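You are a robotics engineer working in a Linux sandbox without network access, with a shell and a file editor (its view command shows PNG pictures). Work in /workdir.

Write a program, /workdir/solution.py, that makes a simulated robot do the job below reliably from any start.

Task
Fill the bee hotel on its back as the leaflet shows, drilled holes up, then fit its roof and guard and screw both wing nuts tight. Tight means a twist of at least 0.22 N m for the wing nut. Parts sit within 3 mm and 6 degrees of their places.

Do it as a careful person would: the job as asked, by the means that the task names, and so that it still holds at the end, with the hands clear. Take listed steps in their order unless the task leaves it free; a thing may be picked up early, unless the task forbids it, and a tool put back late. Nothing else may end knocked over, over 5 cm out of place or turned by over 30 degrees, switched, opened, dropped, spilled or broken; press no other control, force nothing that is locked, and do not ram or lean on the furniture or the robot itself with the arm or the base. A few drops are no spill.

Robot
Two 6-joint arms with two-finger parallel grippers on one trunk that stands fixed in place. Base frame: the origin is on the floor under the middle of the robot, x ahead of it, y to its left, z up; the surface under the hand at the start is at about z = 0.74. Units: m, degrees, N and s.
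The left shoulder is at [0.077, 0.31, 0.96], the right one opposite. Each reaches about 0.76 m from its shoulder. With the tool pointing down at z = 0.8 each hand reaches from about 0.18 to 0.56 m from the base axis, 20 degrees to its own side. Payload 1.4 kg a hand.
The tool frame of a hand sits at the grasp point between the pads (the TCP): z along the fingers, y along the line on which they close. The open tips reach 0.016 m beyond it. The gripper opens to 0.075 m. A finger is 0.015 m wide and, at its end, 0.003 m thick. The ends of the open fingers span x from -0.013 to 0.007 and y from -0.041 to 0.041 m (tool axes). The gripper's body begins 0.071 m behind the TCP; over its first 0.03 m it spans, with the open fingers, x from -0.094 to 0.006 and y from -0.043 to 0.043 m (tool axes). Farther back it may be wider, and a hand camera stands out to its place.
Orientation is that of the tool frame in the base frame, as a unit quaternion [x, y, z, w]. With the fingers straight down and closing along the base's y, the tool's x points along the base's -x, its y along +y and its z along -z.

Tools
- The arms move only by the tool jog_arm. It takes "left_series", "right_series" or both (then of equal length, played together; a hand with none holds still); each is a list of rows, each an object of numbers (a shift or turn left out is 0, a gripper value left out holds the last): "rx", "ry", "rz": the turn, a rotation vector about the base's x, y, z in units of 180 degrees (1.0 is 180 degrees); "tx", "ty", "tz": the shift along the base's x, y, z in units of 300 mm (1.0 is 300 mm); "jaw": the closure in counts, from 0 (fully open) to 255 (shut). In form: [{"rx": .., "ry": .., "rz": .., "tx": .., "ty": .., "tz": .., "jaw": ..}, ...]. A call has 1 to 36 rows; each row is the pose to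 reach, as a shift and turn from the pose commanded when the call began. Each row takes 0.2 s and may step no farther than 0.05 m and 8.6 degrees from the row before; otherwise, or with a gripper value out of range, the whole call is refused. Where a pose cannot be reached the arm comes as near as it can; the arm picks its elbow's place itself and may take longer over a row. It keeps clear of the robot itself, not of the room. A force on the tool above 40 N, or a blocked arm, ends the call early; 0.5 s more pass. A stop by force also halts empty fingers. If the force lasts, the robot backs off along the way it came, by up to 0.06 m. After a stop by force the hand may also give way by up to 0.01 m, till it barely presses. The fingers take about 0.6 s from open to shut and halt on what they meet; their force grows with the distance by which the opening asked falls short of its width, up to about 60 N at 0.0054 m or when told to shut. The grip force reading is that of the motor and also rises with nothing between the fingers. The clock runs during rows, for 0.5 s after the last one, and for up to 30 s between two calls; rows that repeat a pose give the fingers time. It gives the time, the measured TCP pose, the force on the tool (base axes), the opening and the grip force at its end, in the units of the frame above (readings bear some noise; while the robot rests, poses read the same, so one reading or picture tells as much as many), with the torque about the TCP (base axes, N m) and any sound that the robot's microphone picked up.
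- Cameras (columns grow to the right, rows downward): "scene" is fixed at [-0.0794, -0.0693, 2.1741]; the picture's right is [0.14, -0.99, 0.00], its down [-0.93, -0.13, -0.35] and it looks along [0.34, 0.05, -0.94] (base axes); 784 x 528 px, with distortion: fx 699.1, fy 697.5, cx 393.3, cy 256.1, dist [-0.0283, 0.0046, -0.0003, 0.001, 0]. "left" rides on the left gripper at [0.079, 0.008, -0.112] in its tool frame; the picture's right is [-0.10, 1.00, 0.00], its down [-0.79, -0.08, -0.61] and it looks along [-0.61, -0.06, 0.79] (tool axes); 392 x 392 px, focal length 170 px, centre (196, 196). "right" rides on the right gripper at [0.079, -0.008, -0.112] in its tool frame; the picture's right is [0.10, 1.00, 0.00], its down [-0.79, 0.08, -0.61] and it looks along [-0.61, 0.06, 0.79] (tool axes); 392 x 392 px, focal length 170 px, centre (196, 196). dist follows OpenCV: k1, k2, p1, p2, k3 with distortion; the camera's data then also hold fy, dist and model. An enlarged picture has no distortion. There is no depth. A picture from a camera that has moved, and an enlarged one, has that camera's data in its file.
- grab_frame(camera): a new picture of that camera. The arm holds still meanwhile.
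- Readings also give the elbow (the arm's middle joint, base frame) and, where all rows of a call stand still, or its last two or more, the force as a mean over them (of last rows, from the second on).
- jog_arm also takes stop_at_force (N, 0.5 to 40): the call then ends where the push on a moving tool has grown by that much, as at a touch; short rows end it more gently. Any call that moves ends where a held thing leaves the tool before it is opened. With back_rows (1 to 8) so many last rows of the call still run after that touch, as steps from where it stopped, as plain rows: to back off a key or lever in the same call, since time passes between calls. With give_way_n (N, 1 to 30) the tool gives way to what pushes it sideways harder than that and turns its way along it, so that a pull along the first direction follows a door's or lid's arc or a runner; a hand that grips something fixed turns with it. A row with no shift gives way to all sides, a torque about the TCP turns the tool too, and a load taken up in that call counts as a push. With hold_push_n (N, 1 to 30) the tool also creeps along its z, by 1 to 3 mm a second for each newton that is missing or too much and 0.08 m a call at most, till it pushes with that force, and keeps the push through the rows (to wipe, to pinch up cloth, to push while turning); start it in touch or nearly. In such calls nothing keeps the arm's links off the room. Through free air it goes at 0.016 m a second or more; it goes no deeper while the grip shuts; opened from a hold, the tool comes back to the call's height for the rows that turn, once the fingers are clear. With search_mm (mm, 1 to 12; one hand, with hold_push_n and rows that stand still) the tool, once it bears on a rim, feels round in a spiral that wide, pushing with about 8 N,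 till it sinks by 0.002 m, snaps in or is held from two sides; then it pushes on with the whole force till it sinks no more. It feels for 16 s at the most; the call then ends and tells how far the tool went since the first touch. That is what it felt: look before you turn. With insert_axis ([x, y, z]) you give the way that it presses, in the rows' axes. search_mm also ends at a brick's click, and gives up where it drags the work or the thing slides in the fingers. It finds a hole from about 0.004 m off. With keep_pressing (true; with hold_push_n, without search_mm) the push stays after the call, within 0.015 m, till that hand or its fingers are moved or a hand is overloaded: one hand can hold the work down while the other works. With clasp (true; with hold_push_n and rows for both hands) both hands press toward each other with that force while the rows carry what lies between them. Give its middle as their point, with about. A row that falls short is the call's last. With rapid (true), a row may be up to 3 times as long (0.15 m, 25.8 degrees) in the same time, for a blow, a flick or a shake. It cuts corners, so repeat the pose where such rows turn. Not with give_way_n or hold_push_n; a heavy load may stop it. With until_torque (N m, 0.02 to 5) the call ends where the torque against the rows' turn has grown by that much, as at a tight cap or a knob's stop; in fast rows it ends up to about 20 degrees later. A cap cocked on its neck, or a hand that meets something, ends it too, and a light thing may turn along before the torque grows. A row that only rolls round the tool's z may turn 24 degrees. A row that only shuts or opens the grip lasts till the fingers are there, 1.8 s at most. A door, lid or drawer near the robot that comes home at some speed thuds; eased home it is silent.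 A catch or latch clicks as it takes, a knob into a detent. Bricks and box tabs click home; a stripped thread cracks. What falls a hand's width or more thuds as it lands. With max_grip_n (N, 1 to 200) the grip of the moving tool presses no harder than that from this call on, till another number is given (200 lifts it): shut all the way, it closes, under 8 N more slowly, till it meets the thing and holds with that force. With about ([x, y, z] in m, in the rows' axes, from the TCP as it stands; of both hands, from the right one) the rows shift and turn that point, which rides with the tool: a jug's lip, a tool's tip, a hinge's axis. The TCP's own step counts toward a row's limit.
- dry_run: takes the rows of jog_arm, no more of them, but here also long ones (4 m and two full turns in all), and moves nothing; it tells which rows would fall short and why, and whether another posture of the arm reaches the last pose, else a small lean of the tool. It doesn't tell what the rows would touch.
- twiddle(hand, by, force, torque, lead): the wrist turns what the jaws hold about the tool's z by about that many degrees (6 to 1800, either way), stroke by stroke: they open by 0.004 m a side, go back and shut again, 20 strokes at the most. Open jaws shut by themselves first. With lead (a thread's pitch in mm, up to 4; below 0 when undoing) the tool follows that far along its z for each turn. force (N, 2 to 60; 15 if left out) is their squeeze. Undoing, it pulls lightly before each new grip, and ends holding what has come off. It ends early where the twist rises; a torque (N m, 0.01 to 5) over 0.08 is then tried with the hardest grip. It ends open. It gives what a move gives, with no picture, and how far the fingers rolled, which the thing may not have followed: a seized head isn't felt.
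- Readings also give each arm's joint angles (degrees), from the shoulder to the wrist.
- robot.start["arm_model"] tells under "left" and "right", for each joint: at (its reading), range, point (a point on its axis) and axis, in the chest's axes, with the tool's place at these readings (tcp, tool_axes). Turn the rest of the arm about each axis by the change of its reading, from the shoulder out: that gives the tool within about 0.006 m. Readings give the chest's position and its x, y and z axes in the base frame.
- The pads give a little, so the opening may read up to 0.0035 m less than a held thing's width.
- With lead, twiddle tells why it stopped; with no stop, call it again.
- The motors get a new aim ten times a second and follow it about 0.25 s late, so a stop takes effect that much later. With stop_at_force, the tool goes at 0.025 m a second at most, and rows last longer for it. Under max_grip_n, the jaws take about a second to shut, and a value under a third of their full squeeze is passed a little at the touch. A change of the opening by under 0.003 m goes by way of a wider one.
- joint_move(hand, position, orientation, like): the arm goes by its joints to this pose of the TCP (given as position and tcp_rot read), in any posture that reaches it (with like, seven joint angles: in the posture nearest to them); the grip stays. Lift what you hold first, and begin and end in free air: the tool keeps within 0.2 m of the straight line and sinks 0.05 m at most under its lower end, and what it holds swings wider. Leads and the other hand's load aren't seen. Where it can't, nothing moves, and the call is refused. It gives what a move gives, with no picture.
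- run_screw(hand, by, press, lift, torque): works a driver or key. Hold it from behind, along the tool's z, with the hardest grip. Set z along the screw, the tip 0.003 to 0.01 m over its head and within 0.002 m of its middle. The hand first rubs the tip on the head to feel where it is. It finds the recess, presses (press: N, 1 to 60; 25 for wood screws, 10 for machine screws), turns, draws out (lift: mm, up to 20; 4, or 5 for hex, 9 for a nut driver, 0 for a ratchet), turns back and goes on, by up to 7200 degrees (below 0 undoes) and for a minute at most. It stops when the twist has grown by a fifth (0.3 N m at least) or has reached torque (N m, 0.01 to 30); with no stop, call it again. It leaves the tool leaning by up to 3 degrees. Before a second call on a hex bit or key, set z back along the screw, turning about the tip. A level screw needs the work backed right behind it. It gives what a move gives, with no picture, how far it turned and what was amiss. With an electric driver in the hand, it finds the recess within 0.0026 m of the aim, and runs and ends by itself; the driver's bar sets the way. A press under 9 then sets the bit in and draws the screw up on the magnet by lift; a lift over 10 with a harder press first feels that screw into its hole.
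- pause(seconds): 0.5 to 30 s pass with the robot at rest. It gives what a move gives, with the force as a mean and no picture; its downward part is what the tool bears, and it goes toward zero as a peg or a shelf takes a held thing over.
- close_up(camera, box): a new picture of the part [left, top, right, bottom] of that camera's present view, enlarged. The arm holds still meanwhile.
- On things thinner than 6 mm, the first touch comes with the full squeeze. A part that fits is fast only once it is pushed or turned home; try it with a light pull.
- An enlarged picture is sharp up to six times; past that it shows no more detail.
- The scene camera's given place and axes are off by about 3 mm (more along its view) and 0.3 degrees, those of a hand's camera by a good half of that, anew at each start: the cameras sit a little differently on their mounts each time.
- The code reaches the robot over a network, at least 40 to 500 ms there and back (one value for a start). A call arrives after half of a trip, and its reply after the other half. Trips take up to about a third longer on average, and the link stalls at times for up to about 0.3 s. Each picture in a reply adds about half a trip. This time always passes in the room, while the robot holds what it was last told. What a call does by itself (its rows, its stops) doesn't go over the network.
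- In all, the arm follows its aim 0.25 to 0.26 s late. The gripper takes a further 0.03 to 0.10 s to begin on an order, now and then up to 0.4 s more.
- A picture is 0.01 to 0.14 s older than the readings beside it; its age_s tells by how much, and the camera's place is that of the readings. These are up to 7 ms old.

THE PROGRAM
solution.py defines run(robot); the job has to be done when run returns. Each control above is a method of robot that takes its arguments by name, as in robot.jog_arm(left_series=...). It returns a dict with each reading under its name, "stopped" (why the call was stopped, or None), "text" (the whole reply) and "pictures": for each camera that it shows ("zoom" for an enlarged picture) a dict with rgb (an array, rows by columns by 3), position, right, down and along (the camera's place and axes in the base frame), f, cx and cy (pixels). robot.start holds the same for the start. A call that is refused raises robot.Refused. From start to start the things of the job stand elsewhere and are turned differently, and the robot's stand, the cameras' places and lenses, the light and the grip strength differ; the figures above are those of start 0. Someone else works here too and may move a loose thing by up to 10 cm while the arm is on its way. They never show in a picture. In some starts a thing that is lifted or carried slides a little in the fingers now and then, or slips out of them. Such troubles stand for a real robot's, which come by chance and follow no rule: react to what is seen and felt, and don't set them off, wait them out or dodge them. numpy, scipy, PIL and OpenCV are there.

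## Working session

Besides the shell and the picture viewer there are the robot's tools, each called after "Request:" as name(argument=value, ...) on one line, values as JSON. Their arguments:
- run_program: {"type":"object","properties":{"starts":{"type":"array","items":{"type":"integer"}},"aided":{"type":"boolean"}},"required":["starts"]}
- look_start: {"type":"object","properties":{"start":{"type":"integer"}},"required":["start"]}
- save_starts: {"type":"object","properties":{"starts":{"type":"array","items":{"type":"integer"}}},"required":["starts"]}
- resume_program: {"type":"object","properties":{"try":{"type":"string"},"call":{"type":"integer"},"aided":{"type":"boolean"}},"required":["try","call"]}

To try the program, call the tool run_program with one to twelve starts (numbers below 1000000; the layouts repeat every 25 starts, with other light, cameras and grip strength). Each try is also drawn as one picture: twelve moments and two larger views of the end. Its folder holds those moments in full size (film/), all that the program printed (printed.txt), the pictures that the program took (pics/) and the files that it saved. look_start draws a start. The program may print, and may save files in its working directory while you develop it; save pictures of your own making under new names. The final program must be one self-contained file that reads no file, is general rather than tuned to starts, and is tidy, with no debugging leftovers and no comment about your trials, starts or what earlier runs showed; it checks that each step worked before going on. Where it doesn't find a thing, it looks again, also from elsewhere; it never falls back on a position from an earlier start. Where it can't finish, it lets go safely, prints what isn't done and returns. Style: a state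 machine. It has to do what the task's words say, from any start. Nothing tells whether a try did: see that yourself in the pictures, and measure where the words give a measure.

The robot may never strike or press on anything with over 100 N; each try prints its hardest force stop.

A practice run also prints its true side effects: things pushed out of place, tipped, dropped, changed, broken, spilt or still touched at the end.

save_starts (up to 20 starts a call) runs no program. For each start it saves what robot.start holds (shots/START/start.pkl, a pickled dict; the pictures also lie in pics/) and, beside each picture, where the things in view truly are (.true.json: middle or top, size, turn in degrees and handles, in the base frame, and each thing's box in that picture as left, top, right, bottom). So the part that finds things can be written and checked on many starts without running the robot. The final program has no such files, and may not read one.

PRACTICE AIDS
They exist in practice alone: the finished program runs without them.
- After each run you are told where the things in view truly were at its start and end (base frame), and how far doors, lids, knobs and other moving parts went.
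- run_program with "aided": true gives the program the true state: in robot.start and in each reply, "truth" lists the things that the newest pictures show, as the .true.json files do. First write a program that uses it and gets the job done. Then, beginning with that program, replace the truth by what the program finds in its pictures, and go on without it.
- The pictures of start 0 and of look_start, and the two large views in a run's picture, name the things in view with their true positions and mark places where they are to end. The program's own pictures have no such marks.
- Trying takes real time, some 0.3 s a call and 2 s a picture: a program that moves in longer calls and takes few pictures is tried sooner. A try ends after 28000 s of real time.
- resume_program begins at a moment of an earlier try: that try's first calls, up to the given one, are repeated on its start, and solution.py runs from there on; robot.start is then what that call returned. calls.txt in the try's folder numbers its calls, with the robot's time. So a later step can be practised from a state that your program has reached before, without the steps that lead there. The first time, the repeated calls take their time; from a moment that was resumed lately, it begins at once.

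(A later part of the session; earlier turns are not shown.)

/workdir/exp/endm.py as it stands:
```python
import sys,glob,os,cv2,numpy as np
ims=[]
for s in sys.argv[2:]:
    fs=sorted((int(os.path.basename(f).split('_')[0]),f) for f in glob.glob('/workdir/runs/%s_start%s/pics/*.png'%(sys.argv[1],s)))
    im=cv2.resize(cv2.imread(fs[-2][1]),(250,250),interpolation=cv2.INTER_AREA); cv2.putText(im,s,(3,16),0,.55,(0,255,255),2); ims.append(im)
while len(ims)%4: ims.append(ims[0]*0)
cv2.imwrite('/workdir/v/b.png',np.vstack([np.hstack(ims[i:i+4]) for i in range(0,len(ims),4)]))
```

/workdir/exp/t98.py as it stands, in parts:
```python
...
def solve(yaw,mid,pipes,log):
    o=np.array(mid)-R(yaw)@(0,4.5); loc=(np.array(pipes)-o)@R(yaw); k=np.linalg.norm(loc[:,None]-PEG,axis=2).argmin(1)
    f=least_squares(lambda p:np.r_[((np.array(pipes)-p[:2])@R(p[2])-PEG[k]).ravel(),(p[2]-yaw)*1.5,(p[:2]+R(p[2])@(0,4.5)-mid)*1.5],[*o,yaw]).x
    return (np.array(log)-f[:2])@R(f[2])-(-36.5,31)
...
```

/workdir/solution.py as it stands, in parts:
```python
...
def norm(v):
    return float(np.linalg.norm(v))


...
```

Request:
run_program(starts=[24,462,463,464,465,466,467,468,469,470])

```text
start 24: the program ran to its end; ended at 1584 s after 854 calls; force stops 0; side effects: none; picture: runs/048_start24/film.png
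truly, at the start (base frame, m): hotel case middle [0.495, -0.055, 0.787], turned -92.0 degrees; long divider middle [0.655, 0.29, 0.777], turned -90.0 degrees; short divider middle [0.6, 0.29, 0.777], turned -90.0 degrees; bamboo cane middle [0.518, 0.201, 0.777], turned -159.0 degrees; bamboo cane middle [0.361, 0.002, 0.769], turned 176.0 degrees; bamboo cane middle [0.33, 0.204, 0.769], turned -100.0 degrees; bamboo cane middle [0.64, 0.177, 0.777], turned -121.0 degrees; bamboo cane middle [0.383, 0.059, 0.769], turned -144.0 degrees; bamboo cane middle [0.471, 0.453, 0.769], turned -31.0 degrees; nesting tube middle [0.731, 0.249, 0.769], turned -32.0 degrees; nesting tube middle [0.473, 0.123, 0.777], turned 173.0 degrees; nesting tube middle [0.428, 0.214, 0.777], turned 135.0 degrees; nesting tube middle [0.34, 0.296, 0.769], turned -177.0 degrees; drilled block middle [0.587, 0.389, 0.777], turned -82.0 degrees; drilled block middle [0.577, 0.058, 0.769], turned -99.0 degrees; birch log middle [0.756, 0.355, 0.769], turned 13.0 degrees
truly, at the end (base frame, m): hotel case middle [0.405, -0.065, 0.787], turned 89.0 degrees; long divider middle [0.41, -0.065, 0.781], turned -91.0 degrees; short divider middle [0.41, -0.065, 0.781], turned -1.0 degrees; bamboo cane middle [0.455, -0.08, 0.781], turned -175.0 degrees; bamboo cane middle [0.428, -0.081, 0.781], turned -128.0 degrees; bamboo cane middle [0.454, -0.123, 0.781], turned -158.0 degrees; bamboo cane middle [0.426, -0.101, 0.781], turned 112.0 degrees; nesting tube middle [0.393, -0.044, 0.781], turned -158.0 degrees; nesting tube middle [0.366, -0.012, 0.781], turned 160.0 degrees; nesting tube middle [0.366, -0.043, 0.781], turned 139.0 degrees; drilled block middle [0.382, 0.436, 0.765], turned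 164.0 degrees; birch log middle [0.756, 0.355, 0.769], turned 13.0 degrees; gable roof middle [0.606, -0.329, 0.791], turned 88.0 degrees; mesh guard middle [0.455, -0.247, 0.768], turned -6.0 degrees; wing nut middle [0.402, -0.5, 0.758], turned -110.0 degrees; wing nut middle [0.475, -0.43, 0.758], turned -16.0 degrees
carry: the nesting tube left the fingers
inspect: no end of the drilled block was in view
carry: there is no place for the drilled block
carry: there is no place for the drilled block
carry: there is no place for the drilled block
carry: there is no place for the drilled block
carry: there is no place for the drilled block
carry: there is no place for the drilled block
carry: there is no place for the drilled block
carry: there is no place for the drilled block
carry: there is no place for the drilled block
carry: there is no place for the drilled block
carry: there is no place for the drilled block
carry: there is no place for the drilled block
Not done: 1 x drilled block, 1 x birch log, 1 x roof, 1 x guard, 2 x wing nut.

start 462: the program ran to its end; ended at 2246 s after 944 calls; force stops 0; side effects: none; picture: runs/048_start462/film.png
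truly, at the start (base frame, m): hotel case middle [0.481, -0.078, 0.787], turned 80.0 degrees; long divider middle [0.605, 0.24, 0.777], turned -90.0 degrees; short divider middle [0.55, 0.24, 0.777], turned -90.0 degrees; bamboo cane middle [0.457, 0.304, 0.777], turned 154.0 degrees; bamboo cane middle [0.405, 0.219, 0.777], turned 117.0 degrees; bamboo cane middle [0.472, 0.129, 0.777], turned 22.0 degrees; bamboo cane middle [0.529, 0.373, 0.769], turned 32.0 degrees; bamboo cane middle [0.447, 0.074, 0.777], turned -55.0 degrees; bamboo cane middle [0.417, -0.208, 0.769], turned 14.0 degrees; nesting tube middle [0.391, 0.079, 0.777], turned -98.0 degrees; nesting tube middle [0.311, 0.404, 0.769], turned 42.0 degrees; nesting tube middle [0.387, 0.411, 0.769], turned 176.0 degrees; nesting tube middle [0.619, -0.208, 0.769], turned -158.0 degrees; drilled block middle [0.699, 0.155, 0.769], turned -69.0 degrees; drilled block middle [0.594, 0.1, 0.777], turned -131.0 degrees; birch log middle [0.32, -0.184, 0.769], turned 104.0 degrees
truly, at the end (base frame, m): hotel case middle [0.371, -0.051, 0.787], turned 90.0 degrees; long divider middle [0.375, -0.051, 0.781], turned -90.0 degrees; short divider middle [0.375, -0.051, 0.781], turned 0.0 degrees; bamboo cane middle [0.419, -0.067, 0.781], turned 103.0 degrees; bamboo cane middle [0.392, -0.109, 0.781], turned 7.0 degrees; bamboo cane middle [0.42, -0.088, 0.781], turned -118.0 degrees; bamboo cane middle [0.392, -0.087, 0.781], turned 0.0 degrees; nesting tube middle [0.331, -0.031, 0.781], turned -157.0 degrees; nesting tube middle [0.358, 0.001, 0.781], turned 12.0 degrees; nesting tube middle [0.33, 0.001, 0.781], turned 146.0 degrees; nesting tube middle [0.358, -0.031, 0.781], turned -82.0 degrees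; drilled block middle [0.406, 0.002, 0.781], turned -90.0 degrees; drilled block middle [0.404, -0.032, 0.781], turned -90.0 degrees; birch log middle [0.344, -0.088, 0.781], turned 150.0 degrees; gable roof middle [0.268, -0.052, 0.783], turned 90.0 degrees; mesh guard middle [0.375, -0.051, 0.824], turned -90.0 degrees
The bee hotel is filled, and its roof, guard and nuts are on.

start 463: the program ran to its end; ended at 2687 s after 1128 calls; force stops 0; side effects: none; picture: runs/048_start463/film.png
truly, at the start (base frame, m): hotel case middle [0.467, 0.002, 0.787], turned -90.0 degrees; long divider middle [0.605, 0.34, 0.777], turned -90.0 degrees; short divider middle [0.55, 0.34, 0.777], turned -90.0 degrees; bamboo cane middle [0.397, 0.115, 0.763], turned -54.0 degrees; bamboo cane middle [0.426, 0.464, 0.769], turned 21.0 degrees; bamboo cane middle [0.467, 0.178, 0.777], turned 179.0 degrees; bamboo cane middle [0.28, 0.453, 0.769], turned 41.0 degrees; bamboo cane middle [0.312, 0.514, 0.769], turned 102.0 degrees; bamboo cane middle [0.286, 0.255, 0.748], turned -92.0 degrees; nesting tube middle [0.519, 0.179, 0.777], turned 129.0 degrees; nesting tube middle [0.678, 0.319, 0.769], turned -34.0 degrees; nesting tube middle [0.406, 0.505, 0.769], turned 4.0 degrees; nesting tube middle [0.285, 0.347, 0.769], turned 176.0 degrees; drilled block middle [0.761, 0.27, 0.769], turned 37.0 degrees; drilled block middle [0.326, -0.017, 0.769], turned -32.0 degrees; birch log middle [0.594, 0.024, 0.769], turned -86.0 degrees
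truly, at the end (base frame, m): hotel case middle [0.387, -0.008, 0.787], turned -118.0 degrees; long divider middle [0.383, -0.006, 0.781], turned 62.0 degrees; short divider middle [0.383, -0.006, 0.781], turned 152.0 degrees; bamboo cane middle [0.396, 0.053, 0.781], turned -7.0 degrees; bamboo cane middle [0.352, 0.029, 0.781], turned 8.0 degrees; bamboo cane middle [0.385, 0.034, 0.781], turned 174.0 degrees; bamboo cane middle [0.375, 0.016, 0.781], turned -50.0 degrees; bamboo cane middle [0.361, 0.048, 0.781], turned 38.0 degrees; bamboo cane middle [0.372, 0.065, 0.781], turned -140.0 degrees; nesting tube middle [0.373, -0.06, 0.781], turned 115.0 degrees; drilled block middle [0.331, -0.038, 0.781], turned 62.0 degrees; drilled block middle [0.347, -0.009, 0.781], turned -118.0 degrees; birch log middle [0.428, 0.012, 0.781], turned -114.0 degrees; gable roof middle [0.478, -0.056, 0.783], turned -117.0 degrees; mesh guard middle [0.383, -0.006, 0.824], turned 62.0 degrees; wing nut middle [0.346, -0.075, 0.83], turned -18.0 degrees
carry: the long divider did not go in
The bee hotel is filled, and its roof, guard and nuts are on.

start 464: the program ran to its end; ended at 2361 s after 1020 calls; force stops 0; side effects: none; picture: runs/048_start464/film.png
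truly, at the start (base frame, m): hotel case middle [0.475, -0.055, 0.787], turned -90.0 degrees; long divider middle [0.605, 0.29, 0.777], turned -90.0 degrees; short divider middle [0.55, 0.29, 0.777], turned -90.0 degrees; bamboo cane middle [0.369, 0.123, 0.777], turned 64.0 degrees; bamboo cane middle [0.438, 0.061, 0.748], turned -178.0 degrees; bamboo cane middle [0.474, 0.065, 0.769], turned 86.0 degrees; bamboo cane middle [0.279, 0.202, 0.769], turned 98.0 degrees; bamboo cane middle [0.298, 0.379, 0.769], turned 122.0 degrees; bamboo cane middle [0.362, -0.018, 0.769], turned 29.0 degrees; nesting tube middle [0.531, 0.075, 0.769], turned 28.0 degrees; nesting tube middle [0.359, 0.029, 0.769], turned 150.0 degrees; nesting tube middle [0.507, 0.361, 0.777], turned 19.0 degrees; nesting tube middle [0.588, 0.022, 0.769], turned 13.0 degrees; drilled block middle [0.522, 0.133, 0.777], turned -106.0 degrees; drilled block middle [0.396, 0.4, 0.775], turned -167.0 degrees; birch log middle [0.384, 0.199, 0.777], turned 76.0 degrees
truly, at the end (base frame, m): hotel case middle [0.364, -0.072, 0.787], turned 0.0 degrees; long divider middle [0.364, -0.077, 0.781], turned 0.0 degrees; short divider middle [0.364, -0.076, 0.781], turned -90.0 degrees; bamboo cane middle [0.328, -0.094, 0.781], turned 4.0 degrees; bamboo cane middle [0.306, -0.122, 0.781], turned 126.0 degrees; bamboo cane middle [0.306, -0.094, 0.781], turned 70.0 degrees; bamboo cane middle [0.348, -0.121, 0.781], turned 173.0 degrees; bamboo cane middle [0.348, -0.094, 0.781], turned 177.0 degrees; bamboo cane middle [0.328, -0.122, 0.781], turned 67.0 degrees; nesting tube middle [0.416, -0.058, 0.781], turned -2.0 degrees; nesting tube middle [0.416, -0.032, 0.781], turned 149.0 degrees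; nesting tube middle [0.383, -0.032, 0.781], turned -8.0 degrees; nesting tube middle [0.384, -0.059, 0.781], turned 14.0 degrees; drilled block middle [0.383, -0.106, 0.781], turned -179.0 degrees; drilled block middle [0.417, -0.108, 0.781], turned 2.0 degrees; birch log middle [0.326, -0.044, 0.781], turned 32.0 degrees
carry: the bamboo cane left the fingers
The bee hotel is filled, and its roof, guard and nuts are on.

start 465: the program ran to its end; ended at 2474 s after 1028 calls; force stops 0; side effects: none; picture: runs/048_start465/film.png
truly, at the start (base frame, m): hotel case middle [0.442, -0.119, 0.787], turned -100.0 degrees; long divider middle [0.555, 0.24, 0.777], turned -90.0 degrees; short divider middle [0.5, 0.24, 0.777], turned -90.0 degrees; bamboo cane middle [0.313, 0.077, 0.777], turned 36.0 degrees; bamboo cane middle [0.5, 0.126, 0.777], turned 24.0 degrees; bamboo cane middle [0.537, 0.009, 0.769], turned -39.0 degrees; bamboo cane middle [0.264, 0.003, 0.769], turned -31.0 degrees; bamboo cane middle [0.447, 0.403, 0.769], turned 92.0 degrees; bamboo cane middle [0.485, 0.01, 0.769], turned 3.0 degrees; nesting tube middle [0.573, 0.134, 0.777], turned 132.0 degrees; nesting tube middle [0.697, 0.25, 0.769], turned -122.0 degrees; nesting tube middle [0.625, 0.211, 0.751], turned 88.0 degrees; nesting tube middle [0.273, 0.391, 0.769], turned -47.0 degrees; drilled block middle [0.546, 0.393, 0.769], turned 172.0 degrees; drilled block middle [0.292, -0.054, 0.769], turned -115.0 degrees; birch log middle [0.374, 0.053, 0.777], turned -111.0 degrees
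truly, at the end (base frame, m): hotel case middle [0.342, -0.1, 0.787], turned -121.0 degrees; long divider middle [0.338, -0.098, 0.781], turned -121.0 degrees; short divider middle [0.338, -0.098, 0.781], turned -31.0 degrees; bamboo cane middle [0.33, -0.076, 0.781], turned 5.0 degrees; bamboo cane middle [0.307, -0.062, 0.781], turned 8.0 degrees; bamboo cane middle [0.328, -0.025, 0.781], turned -40.0 degrees; bamboo cane middle [0.342, -0.058, 0.781], turned 13.0 degrees; bamboo cane middle [0.318, -0.044, 0.781], turned 45.0 degrees; bamboo cane middle [0.352, -0.039, 0.781], turned -21.0 degrees; nesting tube middle [0.349, -0.166, 0.781], turned 88.0 degrees; nesting tube middle [0.326, -0.152, 0.781], turned -63.0 degrees; nesting tube middle [0.342, -0.124, 0.781], turned 156.0 degrees; nesting tube middle [0.366, -0.138, 0.781], turned -146.0 degrees; drilled block middle [0.285, -0.13, 0.781], turned 59.0 degrees; drilled block middle [0.301, -0.098, 0.781], turned -120.0 degrees; birch log middle [0.382, -0.083, 0.781], turned -156.0 degrees
The bee hotel is filled, and its roof, guard and nuts are on.

start 466: the program ran to its end; ended at 2180 s after 998 calls; force stops 0; side effects: none; picture: runs/048_start466/film.png
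truly, at the start (base frame, m): hotel case middle [0.471, -0.151, 0.787], turned -117.0 degrees; long divider middle [0.555, 0.19, 0.777], turned -90.0 degrees; short divider middle [0.5, 0.19, 0.777], turned -90.0 degrees; bamboo cane middle [0.358, 0.367, 0.769], turned -43.0 degrees; bamboo cane middle [0.65, 0.149, 0.769], turned 6.0 degrees; bamboo cane middle [0.539, 0.025, 0.777], turned -170.0 degrees; bamboo cane middle [0.234, 0.262, 0.769], turned 105.0 degrees; bamboo cane middle [0.383, 0.108, 0.777], turned 68.0 degrees; bamboo cane middle [0.27, 0.029, 0.777], turned -124.0 degrees; nesting tube middle [0.406, 0.016, 0.777], turned -85.0 degrees; nesting tube middle [0.444, 0.165, 0.777], turned -93.0 degrees; nesting tube middle [0.454, 0.034, 0.777], turned -167.0 degrees; nesting tube middle [0.271, -0.088, 0.769], turned -168.0 degrees; drilled block middle [0.266, 0.347, 0.769], turned -92.0 degrees; drilled block middle [0.416, 0.319, 0.773], turned -34.0 degrees; birch log middle [0.603, 0.123, 0.774], turned 88.0 degrees
truly, at the end (base frame, m): hotel case middle [0.326, -0.102, 0.787], turned 180.0 degrees; long divider middle [0.325, -0.097, 0.781], turned 0.0 degrees; short divider middle [0.326, -0.097, 0.781], turned -90.0 degrees; bamboo cane middle [0.363, -0.053, 0.781], turned -150.0 degrees; bamboo cane middle [0.383, -0.053, 0.781], turned -24.0 degrees; bamboo cane middle [0.384, -0.08, 0.781], turned -162.0 degrees; bamboo cane middle [0.341, -0.08, 0.781], turned 90.0 degrees; bamboo cane middle [0.363, -0.08, 0.781], turned -123.0 degrees; nesting tube middle [0.305, -0.142, 0.781], turned -55.0 degrees; nesting tube middle [0.274, -0.115, 0.781], turned -108.0 degrees; nesting tube middle [0.305, -0.115, 0.781], turned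 102.0 degrees; nesting tube middle [0.273, -0.141, 0.781], turned -167.0 degrees; drilled block middle [0.273, -0.067, 0.781], turned 180.0 degrees; drilled block middle [0.307, -0.066, 0.781], turned 180.0 degrees; birch log middle [0.364, -0.128, 0.781], turned -83.0 degrees; gable roof middle [0.325, -0.205, 0.783], turned 180.0 degrees
The bee hotel is filled, and its roof, guard and nuts are on.

start 467: the program ran to its end; ended at 1971 s after 967 calls; force stops 0; side effects: none; picture: runs/048_start467/film.png
truly, at the start (base frame, m): hotel case middle [0.526, 0.005, 0.787], turned -87.0 degrees; long divider middle [0.655, 0.34, 0.777], turned -90.0 degrees; short divider middle [0.6, 0.34, 0.777], turned -90.0 degrees; bamboo cane middle [0.528, 0.506, 0.769], turned 65.0 degrees; bamboo cane middle [0.379, 0.0, 0.769], turned -132.0 degrees; bamboo cane middle [0.403, 0.066, 0.769], turned 12.0 degrees; bamboo cane middle [0.445, 0.17, 0.777], turned -72.0 degrees; bamboo cane middle [0.532, 0.438, 0.777], turned -24.0 degrees; bamboo cane middle [0.516, 0.148, 0.777], turned -180.0 degrees; nesting tube middle [0.513, 0.392, 0.777], turned -1.0 degrees; nesting tube middle [0.529, 0.21, 0.777], turned 54.0 degrees; nesting tube middle [0.334, 0.392, 0.769], turned -14.0 degrees; nesting tube middle [0.449, 0.291, 0.777], turned 47.0 degrees; drilled block middle [0.36, 0.467, 0.769], turned -156.0 degrees; drilled block middle [0.618, 0.199, 0.777], turned -45.0 degrees; birch log middle [0.383, 0.281, 0.777], turned -80.0 degrees
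truly, at the end (base frame, m): hotel case middle [0.411, -0.01, 0.787], turned -91.0 degrees; long divider middle [0.407, -0.01, 0.781], turned 90.0 degrees; short divider middle [0.407, -0.01, 0.781], turned -1.0 degrees; bamboo cane middle [0.362, 0.048, 0.781], turned -68.0 degrees; bamboo cane middle [0.39, 0.006, 0.781], turned -143.0 degrees; bamboo cane middle [0.362, 0.027, 0.781], turned 65.0 degrees; bamboo cane middle [0.39, 0.026, 0.781], turned -59.0 degrees; bamboo cane middle [0.39, 0.048, 0.781], turned -119.0 degrees; bamboo cane middle [0.362, 0.007, 0.781], turned -176.0 degrees; nesting tube middle [0.423, -0.063, 0.781], turned -47.0 degrees; nesting tube middle [0.424, -0.031, 0.781], turned 39.0 degrees; nesting tube middle [0.451, -0.063, 0.781], turned -58.0 degrees; nesting tube middle [0.451, -0.031, 0.781], turned 32.0 degrees; drilled block middle [0.375, -0.029, 0.781], turned 89.0 degrees; drilled block middle [0.376, -0.063, 0.781], turned -90.0 degrees; birch log middle [0.438, 0.026, 0.781], turned -110.0 degrees
The bee hotel is filled, and its roof, guard and nuts are on.

start 468: the program ran to its end; ended at 1992 s after 963 calls; force stops 0; side effects: none; picture: runs/048_start468/film.png
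truly, at the start (base frame, m): hotel case middle [0.425, -0.055, 0.787], turned -90.0 degrees; long divider middle [0.555, 0.29, 0.777], turned -90.0 degrees; short divider middle [0.5, 0.29, 0.777], turned -90.0 degrees; bamboo cane middle [0.425, 0.369, 0.777], turned 144.0 degrees; bamboo cane middle [0.291, 0.413, 0.769], turned -136.0 degrees; bamboo cane middle [0.418, 0.063, 0.769], turned 116.0 degrees; bamboo cane middle [0.383, 0.437, 0.769], turned 71.0 degrees; bamboo cane middle [0.583, 0.241, 0.777], turned 154.0 degrees; bamboo cane middle [0.534, 0.0, 0.769], turned -135.0 degrees; nesting tube middle [0.74, 0.273, 0.769], turned -148.0 degrees; nesting tube middle [0.301, 0.023, 0.769], turned 43.0 degrees; nesting tube middle [0.309, 0.275, 0.777], turned -68.0 degrees; nesting tube middle [0.629, 0.325, 0.769], turned 175.0 degrees; drilled block middle [0.244, 0.361, 0.769], turned -170.0 degrees; drilled block middle [0.282, 0.478, 0.769], turned -179.0 degrees; birch log middle [0.498, 0.153, 0.777], turned 44.0 degrees
truly, at the end (base frame, m): hotel case middle [0.312, -0.087, 0.787], turned -90.0 degrees; long divider middle [0.308, -0.087, 0.781], turned -90.0 degrees; short divider middle [0.308, -0.087, 0.781], turned 180.0 degrees; bamboo cane middle [0.29, -0.05, 0.781], turned -51.0 degrees; bamboo cane middle [0.263, -0.073, 0.781], turned -120.0 degrees; bamboo cane middle [0.262, -0.051, 0.781], turned 161.0 degrees; bamboo cane middle [0.29, -0.073, 0.781], turned 40.0 degrees; bamboo cane middle [0.29, -0.029, 0.781], turned 112.0 degrees; bamboo cane middle [0.262, -0.03, 0.781], turned -68.0 degrees; nesting tube middle [0.325, -0.107, 0.781], turned -99.0 degrees; nesting tube middle [0.352, -0.14, 0.781], turned 13.0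 degrees; nesting tube middle [0.352, -0.108, 0.781], turned -7.0 degrees; nesting tube middle [0.325, -0.14, 0.781], turned 127.0 degrees; drilled block middle [0.277, -0.14, 0.781], turned 90.0 degrees; drilled block middle [0.278, -0.106, 0.781], turned 90.0 degrees; birch log middle [0.338, -0.051, 0.781], turned 29.0 degrees
The bee hotel is filled, and its roof, guard and nuts are on.

start 469: the program ran to its end; ended at 2052 s after 998 calls; force stops 0; side effects: none; picture: runs/048_start469/film.png
truly, at the start (base frame, m): hotel case middle [0.46, 0.051, 0.787], turned -8.0 degrees; long divider middle [0.555, 0.39, 0.777], turned -90.0 degrees; short divider middle [0.5, 0.39, 0.777], turned -90.0 degrees; bamboo cane middle [0.39, 0.4, 0.777], turned -92.0 degrees; bamboo cane middle [0.436, 0.18, 0.769], turned -60.0 degrees; bamboo cane middle [0.285, 0.547, 0.769], turned -126.0 degrees; bamboo cane middle [0.477, 0.176, 0.769], turned -41.0 degrees; bamboo cane middle [0.456, 0.544, 0.769], turned -86.0 degrees; bamboo cane middle [0.269, 0.226, 0.777], turned -33.0 degrees; nesting tube middle [0.234, 0.427, 0.769], turned 121.0 degrees; nesting tube middle [0.251, 0.031, 0.769], turned -84.0 degrees; nesting tube middle [0.632, 0.444, 0.751], turned 93.0 degrees; nesting tube middle [0.357, 0.154, 0.751], turned -6.0 degrees; drilled block middle [0.654, 0.323, 0.769], turned 136.0 degrees; drilled block middle [0.558, 0.264, 0.777], turned -74.0 degrees; birch log middle [0.272, 0.335, 0.777], turned -51.0 degrees
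truly, at the end (base frame, m): hotel case middle [0.368, 0.04, 0.787], turned 89.0 degrees; long divider middle [0.373, 0.04, 0.781], turned 89.0 degrees; short divider middle [0.373, 0.04, 0.781], turned 179.0 degrees; bamboo cane middle [0.391, 0.024, 0.781], turned -126.0 degrees; bamboo cane middle [0.39, -0.018, 0.781], turned -75.0 degrees; bamboo cane middle [0.39, 0.003, 0.781], turned -169.0 degrees; bamboo cane middle [0.417, 0.003, 0.781], turned -21.0 degrees; bamboo cane middle [0.417, 0.024, 0.781], turned -100.0 degrees; bamboo cane middle [0.417, -0.018, 0.781], turned 55.0 degrees; nesting tube middle [0.329, 0.061, 0.781], turned 60.0 degrees; nesting tube middle [0.356, 0.093, 0.781], turned -70.0 degrees; nesting tube middle [0.355, 0.061, 0.781], turned -159.0 degrees; nesting tube middle [0.328, 0.093, 0.781], turned -83.0 degrees; drilled block middle [0.404, 0.094, 0.781], turned 89.0 degrees; drilled block middle [0.403, 0.059, 0.781], turned -91.0 degrees; birch log middle [0.341, 0.006, 0.781], turned -82.0 degrees
The bee hotel is filled, and its roof, guard and nuts are on.

start 470: the program ran to its end; ended at 2318 s after 987 calls; force stops 0; side effects: none; picture: runs/048_start470/film.png
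truly, at the start (base frame, m): hotel case middle [0.425, 0.045, 0.787], turned -90.0 degrees; long divider middle [0.555, 0.39, 0.777], turned -90.0 degrees; short divider middle [0.5, 0.39, 0.777], turned -90.0 degrees; bamboo cane middle [0.471, 0.159, 0.769], turned 4.0 degrees; bamboo cane middle [0.277, 0.246, 0.777], turned 8.0 degrees; bamboo cane middle [0.43, 0.16, 0.748], turned 2.0 degrees; bamboo cane middle [0.233, 0.336, 0.769], turned -112.0 degrees; bamboo cane middle [0.236, 0.304, 0.748], turned 88.0 degrees; bamboo cane middle [0.538, 0.18, 0.769], turned -55.0 degrees; nesting tube middle [0.581, 0.271, 0.777], turned -171.0 degrees; nesting tube middle [0.253, 0.162, 0.769], turned 35.0 degrees; nesting tube middle [0.498, 0.282, 0.777], turned 165.0 degrees; nesting tube middle [0.369, 0.163, 0.769], turned -89.0 degrees; drilled block middle [0.397, 0.578, 0.769], turned -39.0 degrees; drilled block middle [0.454, 0.355, 0.777], turned -128.0 degrees; birch log middle [0.265, 0.065, 0.769], turned -63.0 degrees
truly, at the end (base frame, m): hotel case middle [0.313, 0.027, 0.787], turned -90.0 degrees; long divider middle [0.309, 0.027, 0.781], turned -90.0 degrees; short divider middle [0.308, 0.027, 0.781], turned 180.0 degrees; bamboo cane middle [0.291, 0.063, 0.781], turned 22.0 degrees; bamboo cane middle [0.264, 0.064, 0.781], turned 23.0 degrees; bamboo cane middle [0.291, 0.086, 0.781], turned 173.0 degrees; bamboo cane middle [0.29, 0.043, 0.781], turned 157.0 degrees; bamboo cane middle [0.264, 0.085, 0.781], turned 127.0 degrees; bamboo cane middle [0.264, 0.043, 0.781], turned -41.0 degrees; nesting tube middle [0.325, 0.007, 0.781], turned 99.0 degrees; nesting tube middle [0.326, -0.025, 0.781], turned 66.0 degrees; nesting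 tube middle [0.353, -0.026, 0.781], turned 150.0 degrees; nesting tube middle [0.353, 0.006, 0.781], turned -88.0 degrees; drilled block middle [0.277, 0.008, 0.781], turned -90.0 degrees; drilled block middle [0.279, -0.026, 0.781], turned -90.0 degrees; birch log middle [0.339, 0.063, 0.781], turned -35.0 degrees
The bee hotel is filled, and its roof, guard and nuts are on.
```

```bash
cd /workdir; cmp solution.py runs/048_start24/solution.py && echo same; cat > exp/t101.py <<'EOF'
from t98 import *
np.set_printoptions(precision=1,suppress=True)
D={462:(90,(371,-51),[(419,-67),(392,-109),(420,-88),(392,-87),(331,-31),(358,1),(330,1),(358,-31)],(344,-88)),
463:(-118,(387,-8),[(396,53),(352,29),(385,34),(375,16),(361,48),(372,65),(373,-60)],(428,12)),
464:(0,(364,-72),[(328,-94),(306,-122),(306,-94),(348,-121),(348,-94),(328,-122),(416,-58),(416,-32),(383,-32),(384,-59)],(326,-44)),
465:(-121,(342,-100),[(330,-76),(307,-62),(328,-25),(342,-58),(318,-44),(352,-39),(349,-166),(326,-152),(342,-124),(366,-138)],(382,-83)),
466:(180,(326,-102),[(363,-53),(383,-53),(384,-80),(341,-80),(363,-80),(305,-142),(274,-115),(305,-115),(273,-141)],(364,-128)),
467:(-91,(411,-10),[(362,48),(390,6),(362,27),(390,26),(390,48),(362,7),(423,-63),(424,-31),(451,-63),(451,-31)],(438,26)),
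468:(-90,(312,-87),[(290,-50),(263,-73),(262,-51),(290,-73),(290,-29),(262,-30),(325,-107),(352,-140),(352,-108),(325,-140)],(338,-51)),
469:(89,(368,40),[(391,24),(390,-18),(390,3),(417,3),(417,24),(417,-18),(329,61),(356,93),(355,61),(328,93)],(341,6)),
470:(-90,(313,27),[(291,63),(264,64),(291,86),(290,43),(264,85),(264,43),(325,7),(326,-25),(353,-26),(353,6)],(339,63))}
for s,d in D.items(): t=solve(*d); print(s,t,'%.1f'%np.linalg.norm(t))
EOF
cd exp; python t101.py; cd ..; python exp/endm.py 048 24 462 463 464 465 466 467 468 469 470
```

```text
same
462 [-0.3  0. ] 0.3
463 [-0.8 -0.2] 0.8
464 [-0.9  1.8] 2.0
465 [ 1.2 -0.4] 1.3
466 [-1.7 -0.5] 1.7
467 [ 0.1 -0.1] 0.1
468 [ 0.3 -0.2] 0.4
469 [2.2 0.5] 2.3
470 [ 0.6 -0.4] 0.8
```

View /workdir/v/b.png

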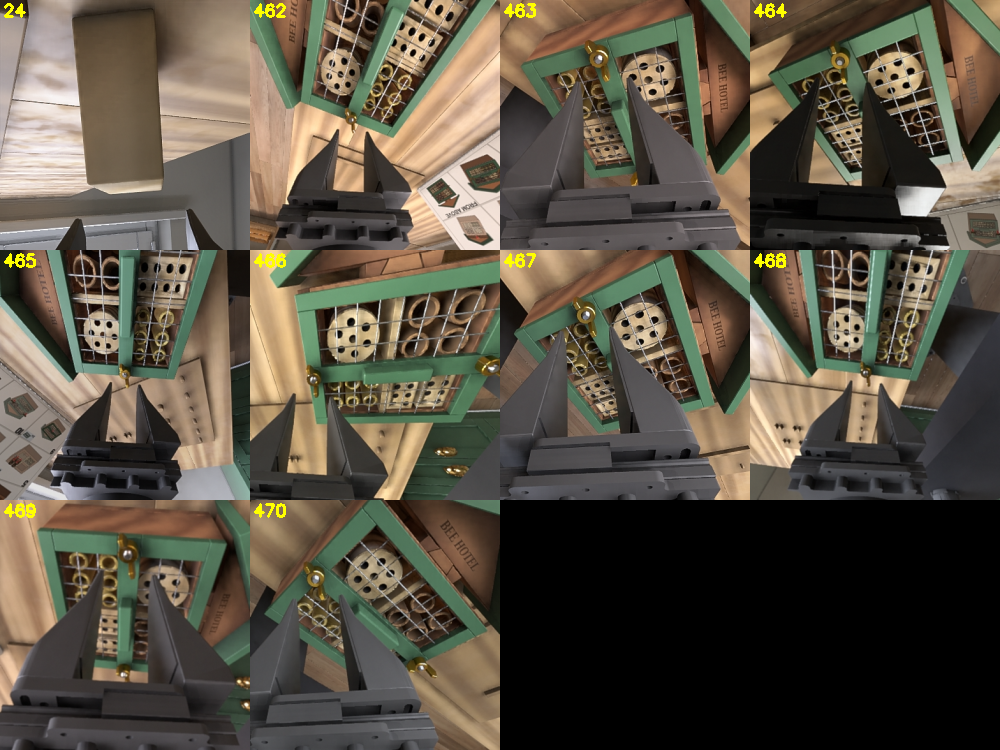

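```bash
ls -l /workdir/solution.py
```

```text
-rw-r--r-- 1 agent agent 151953 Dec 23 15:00 /workdir/solution.py
```

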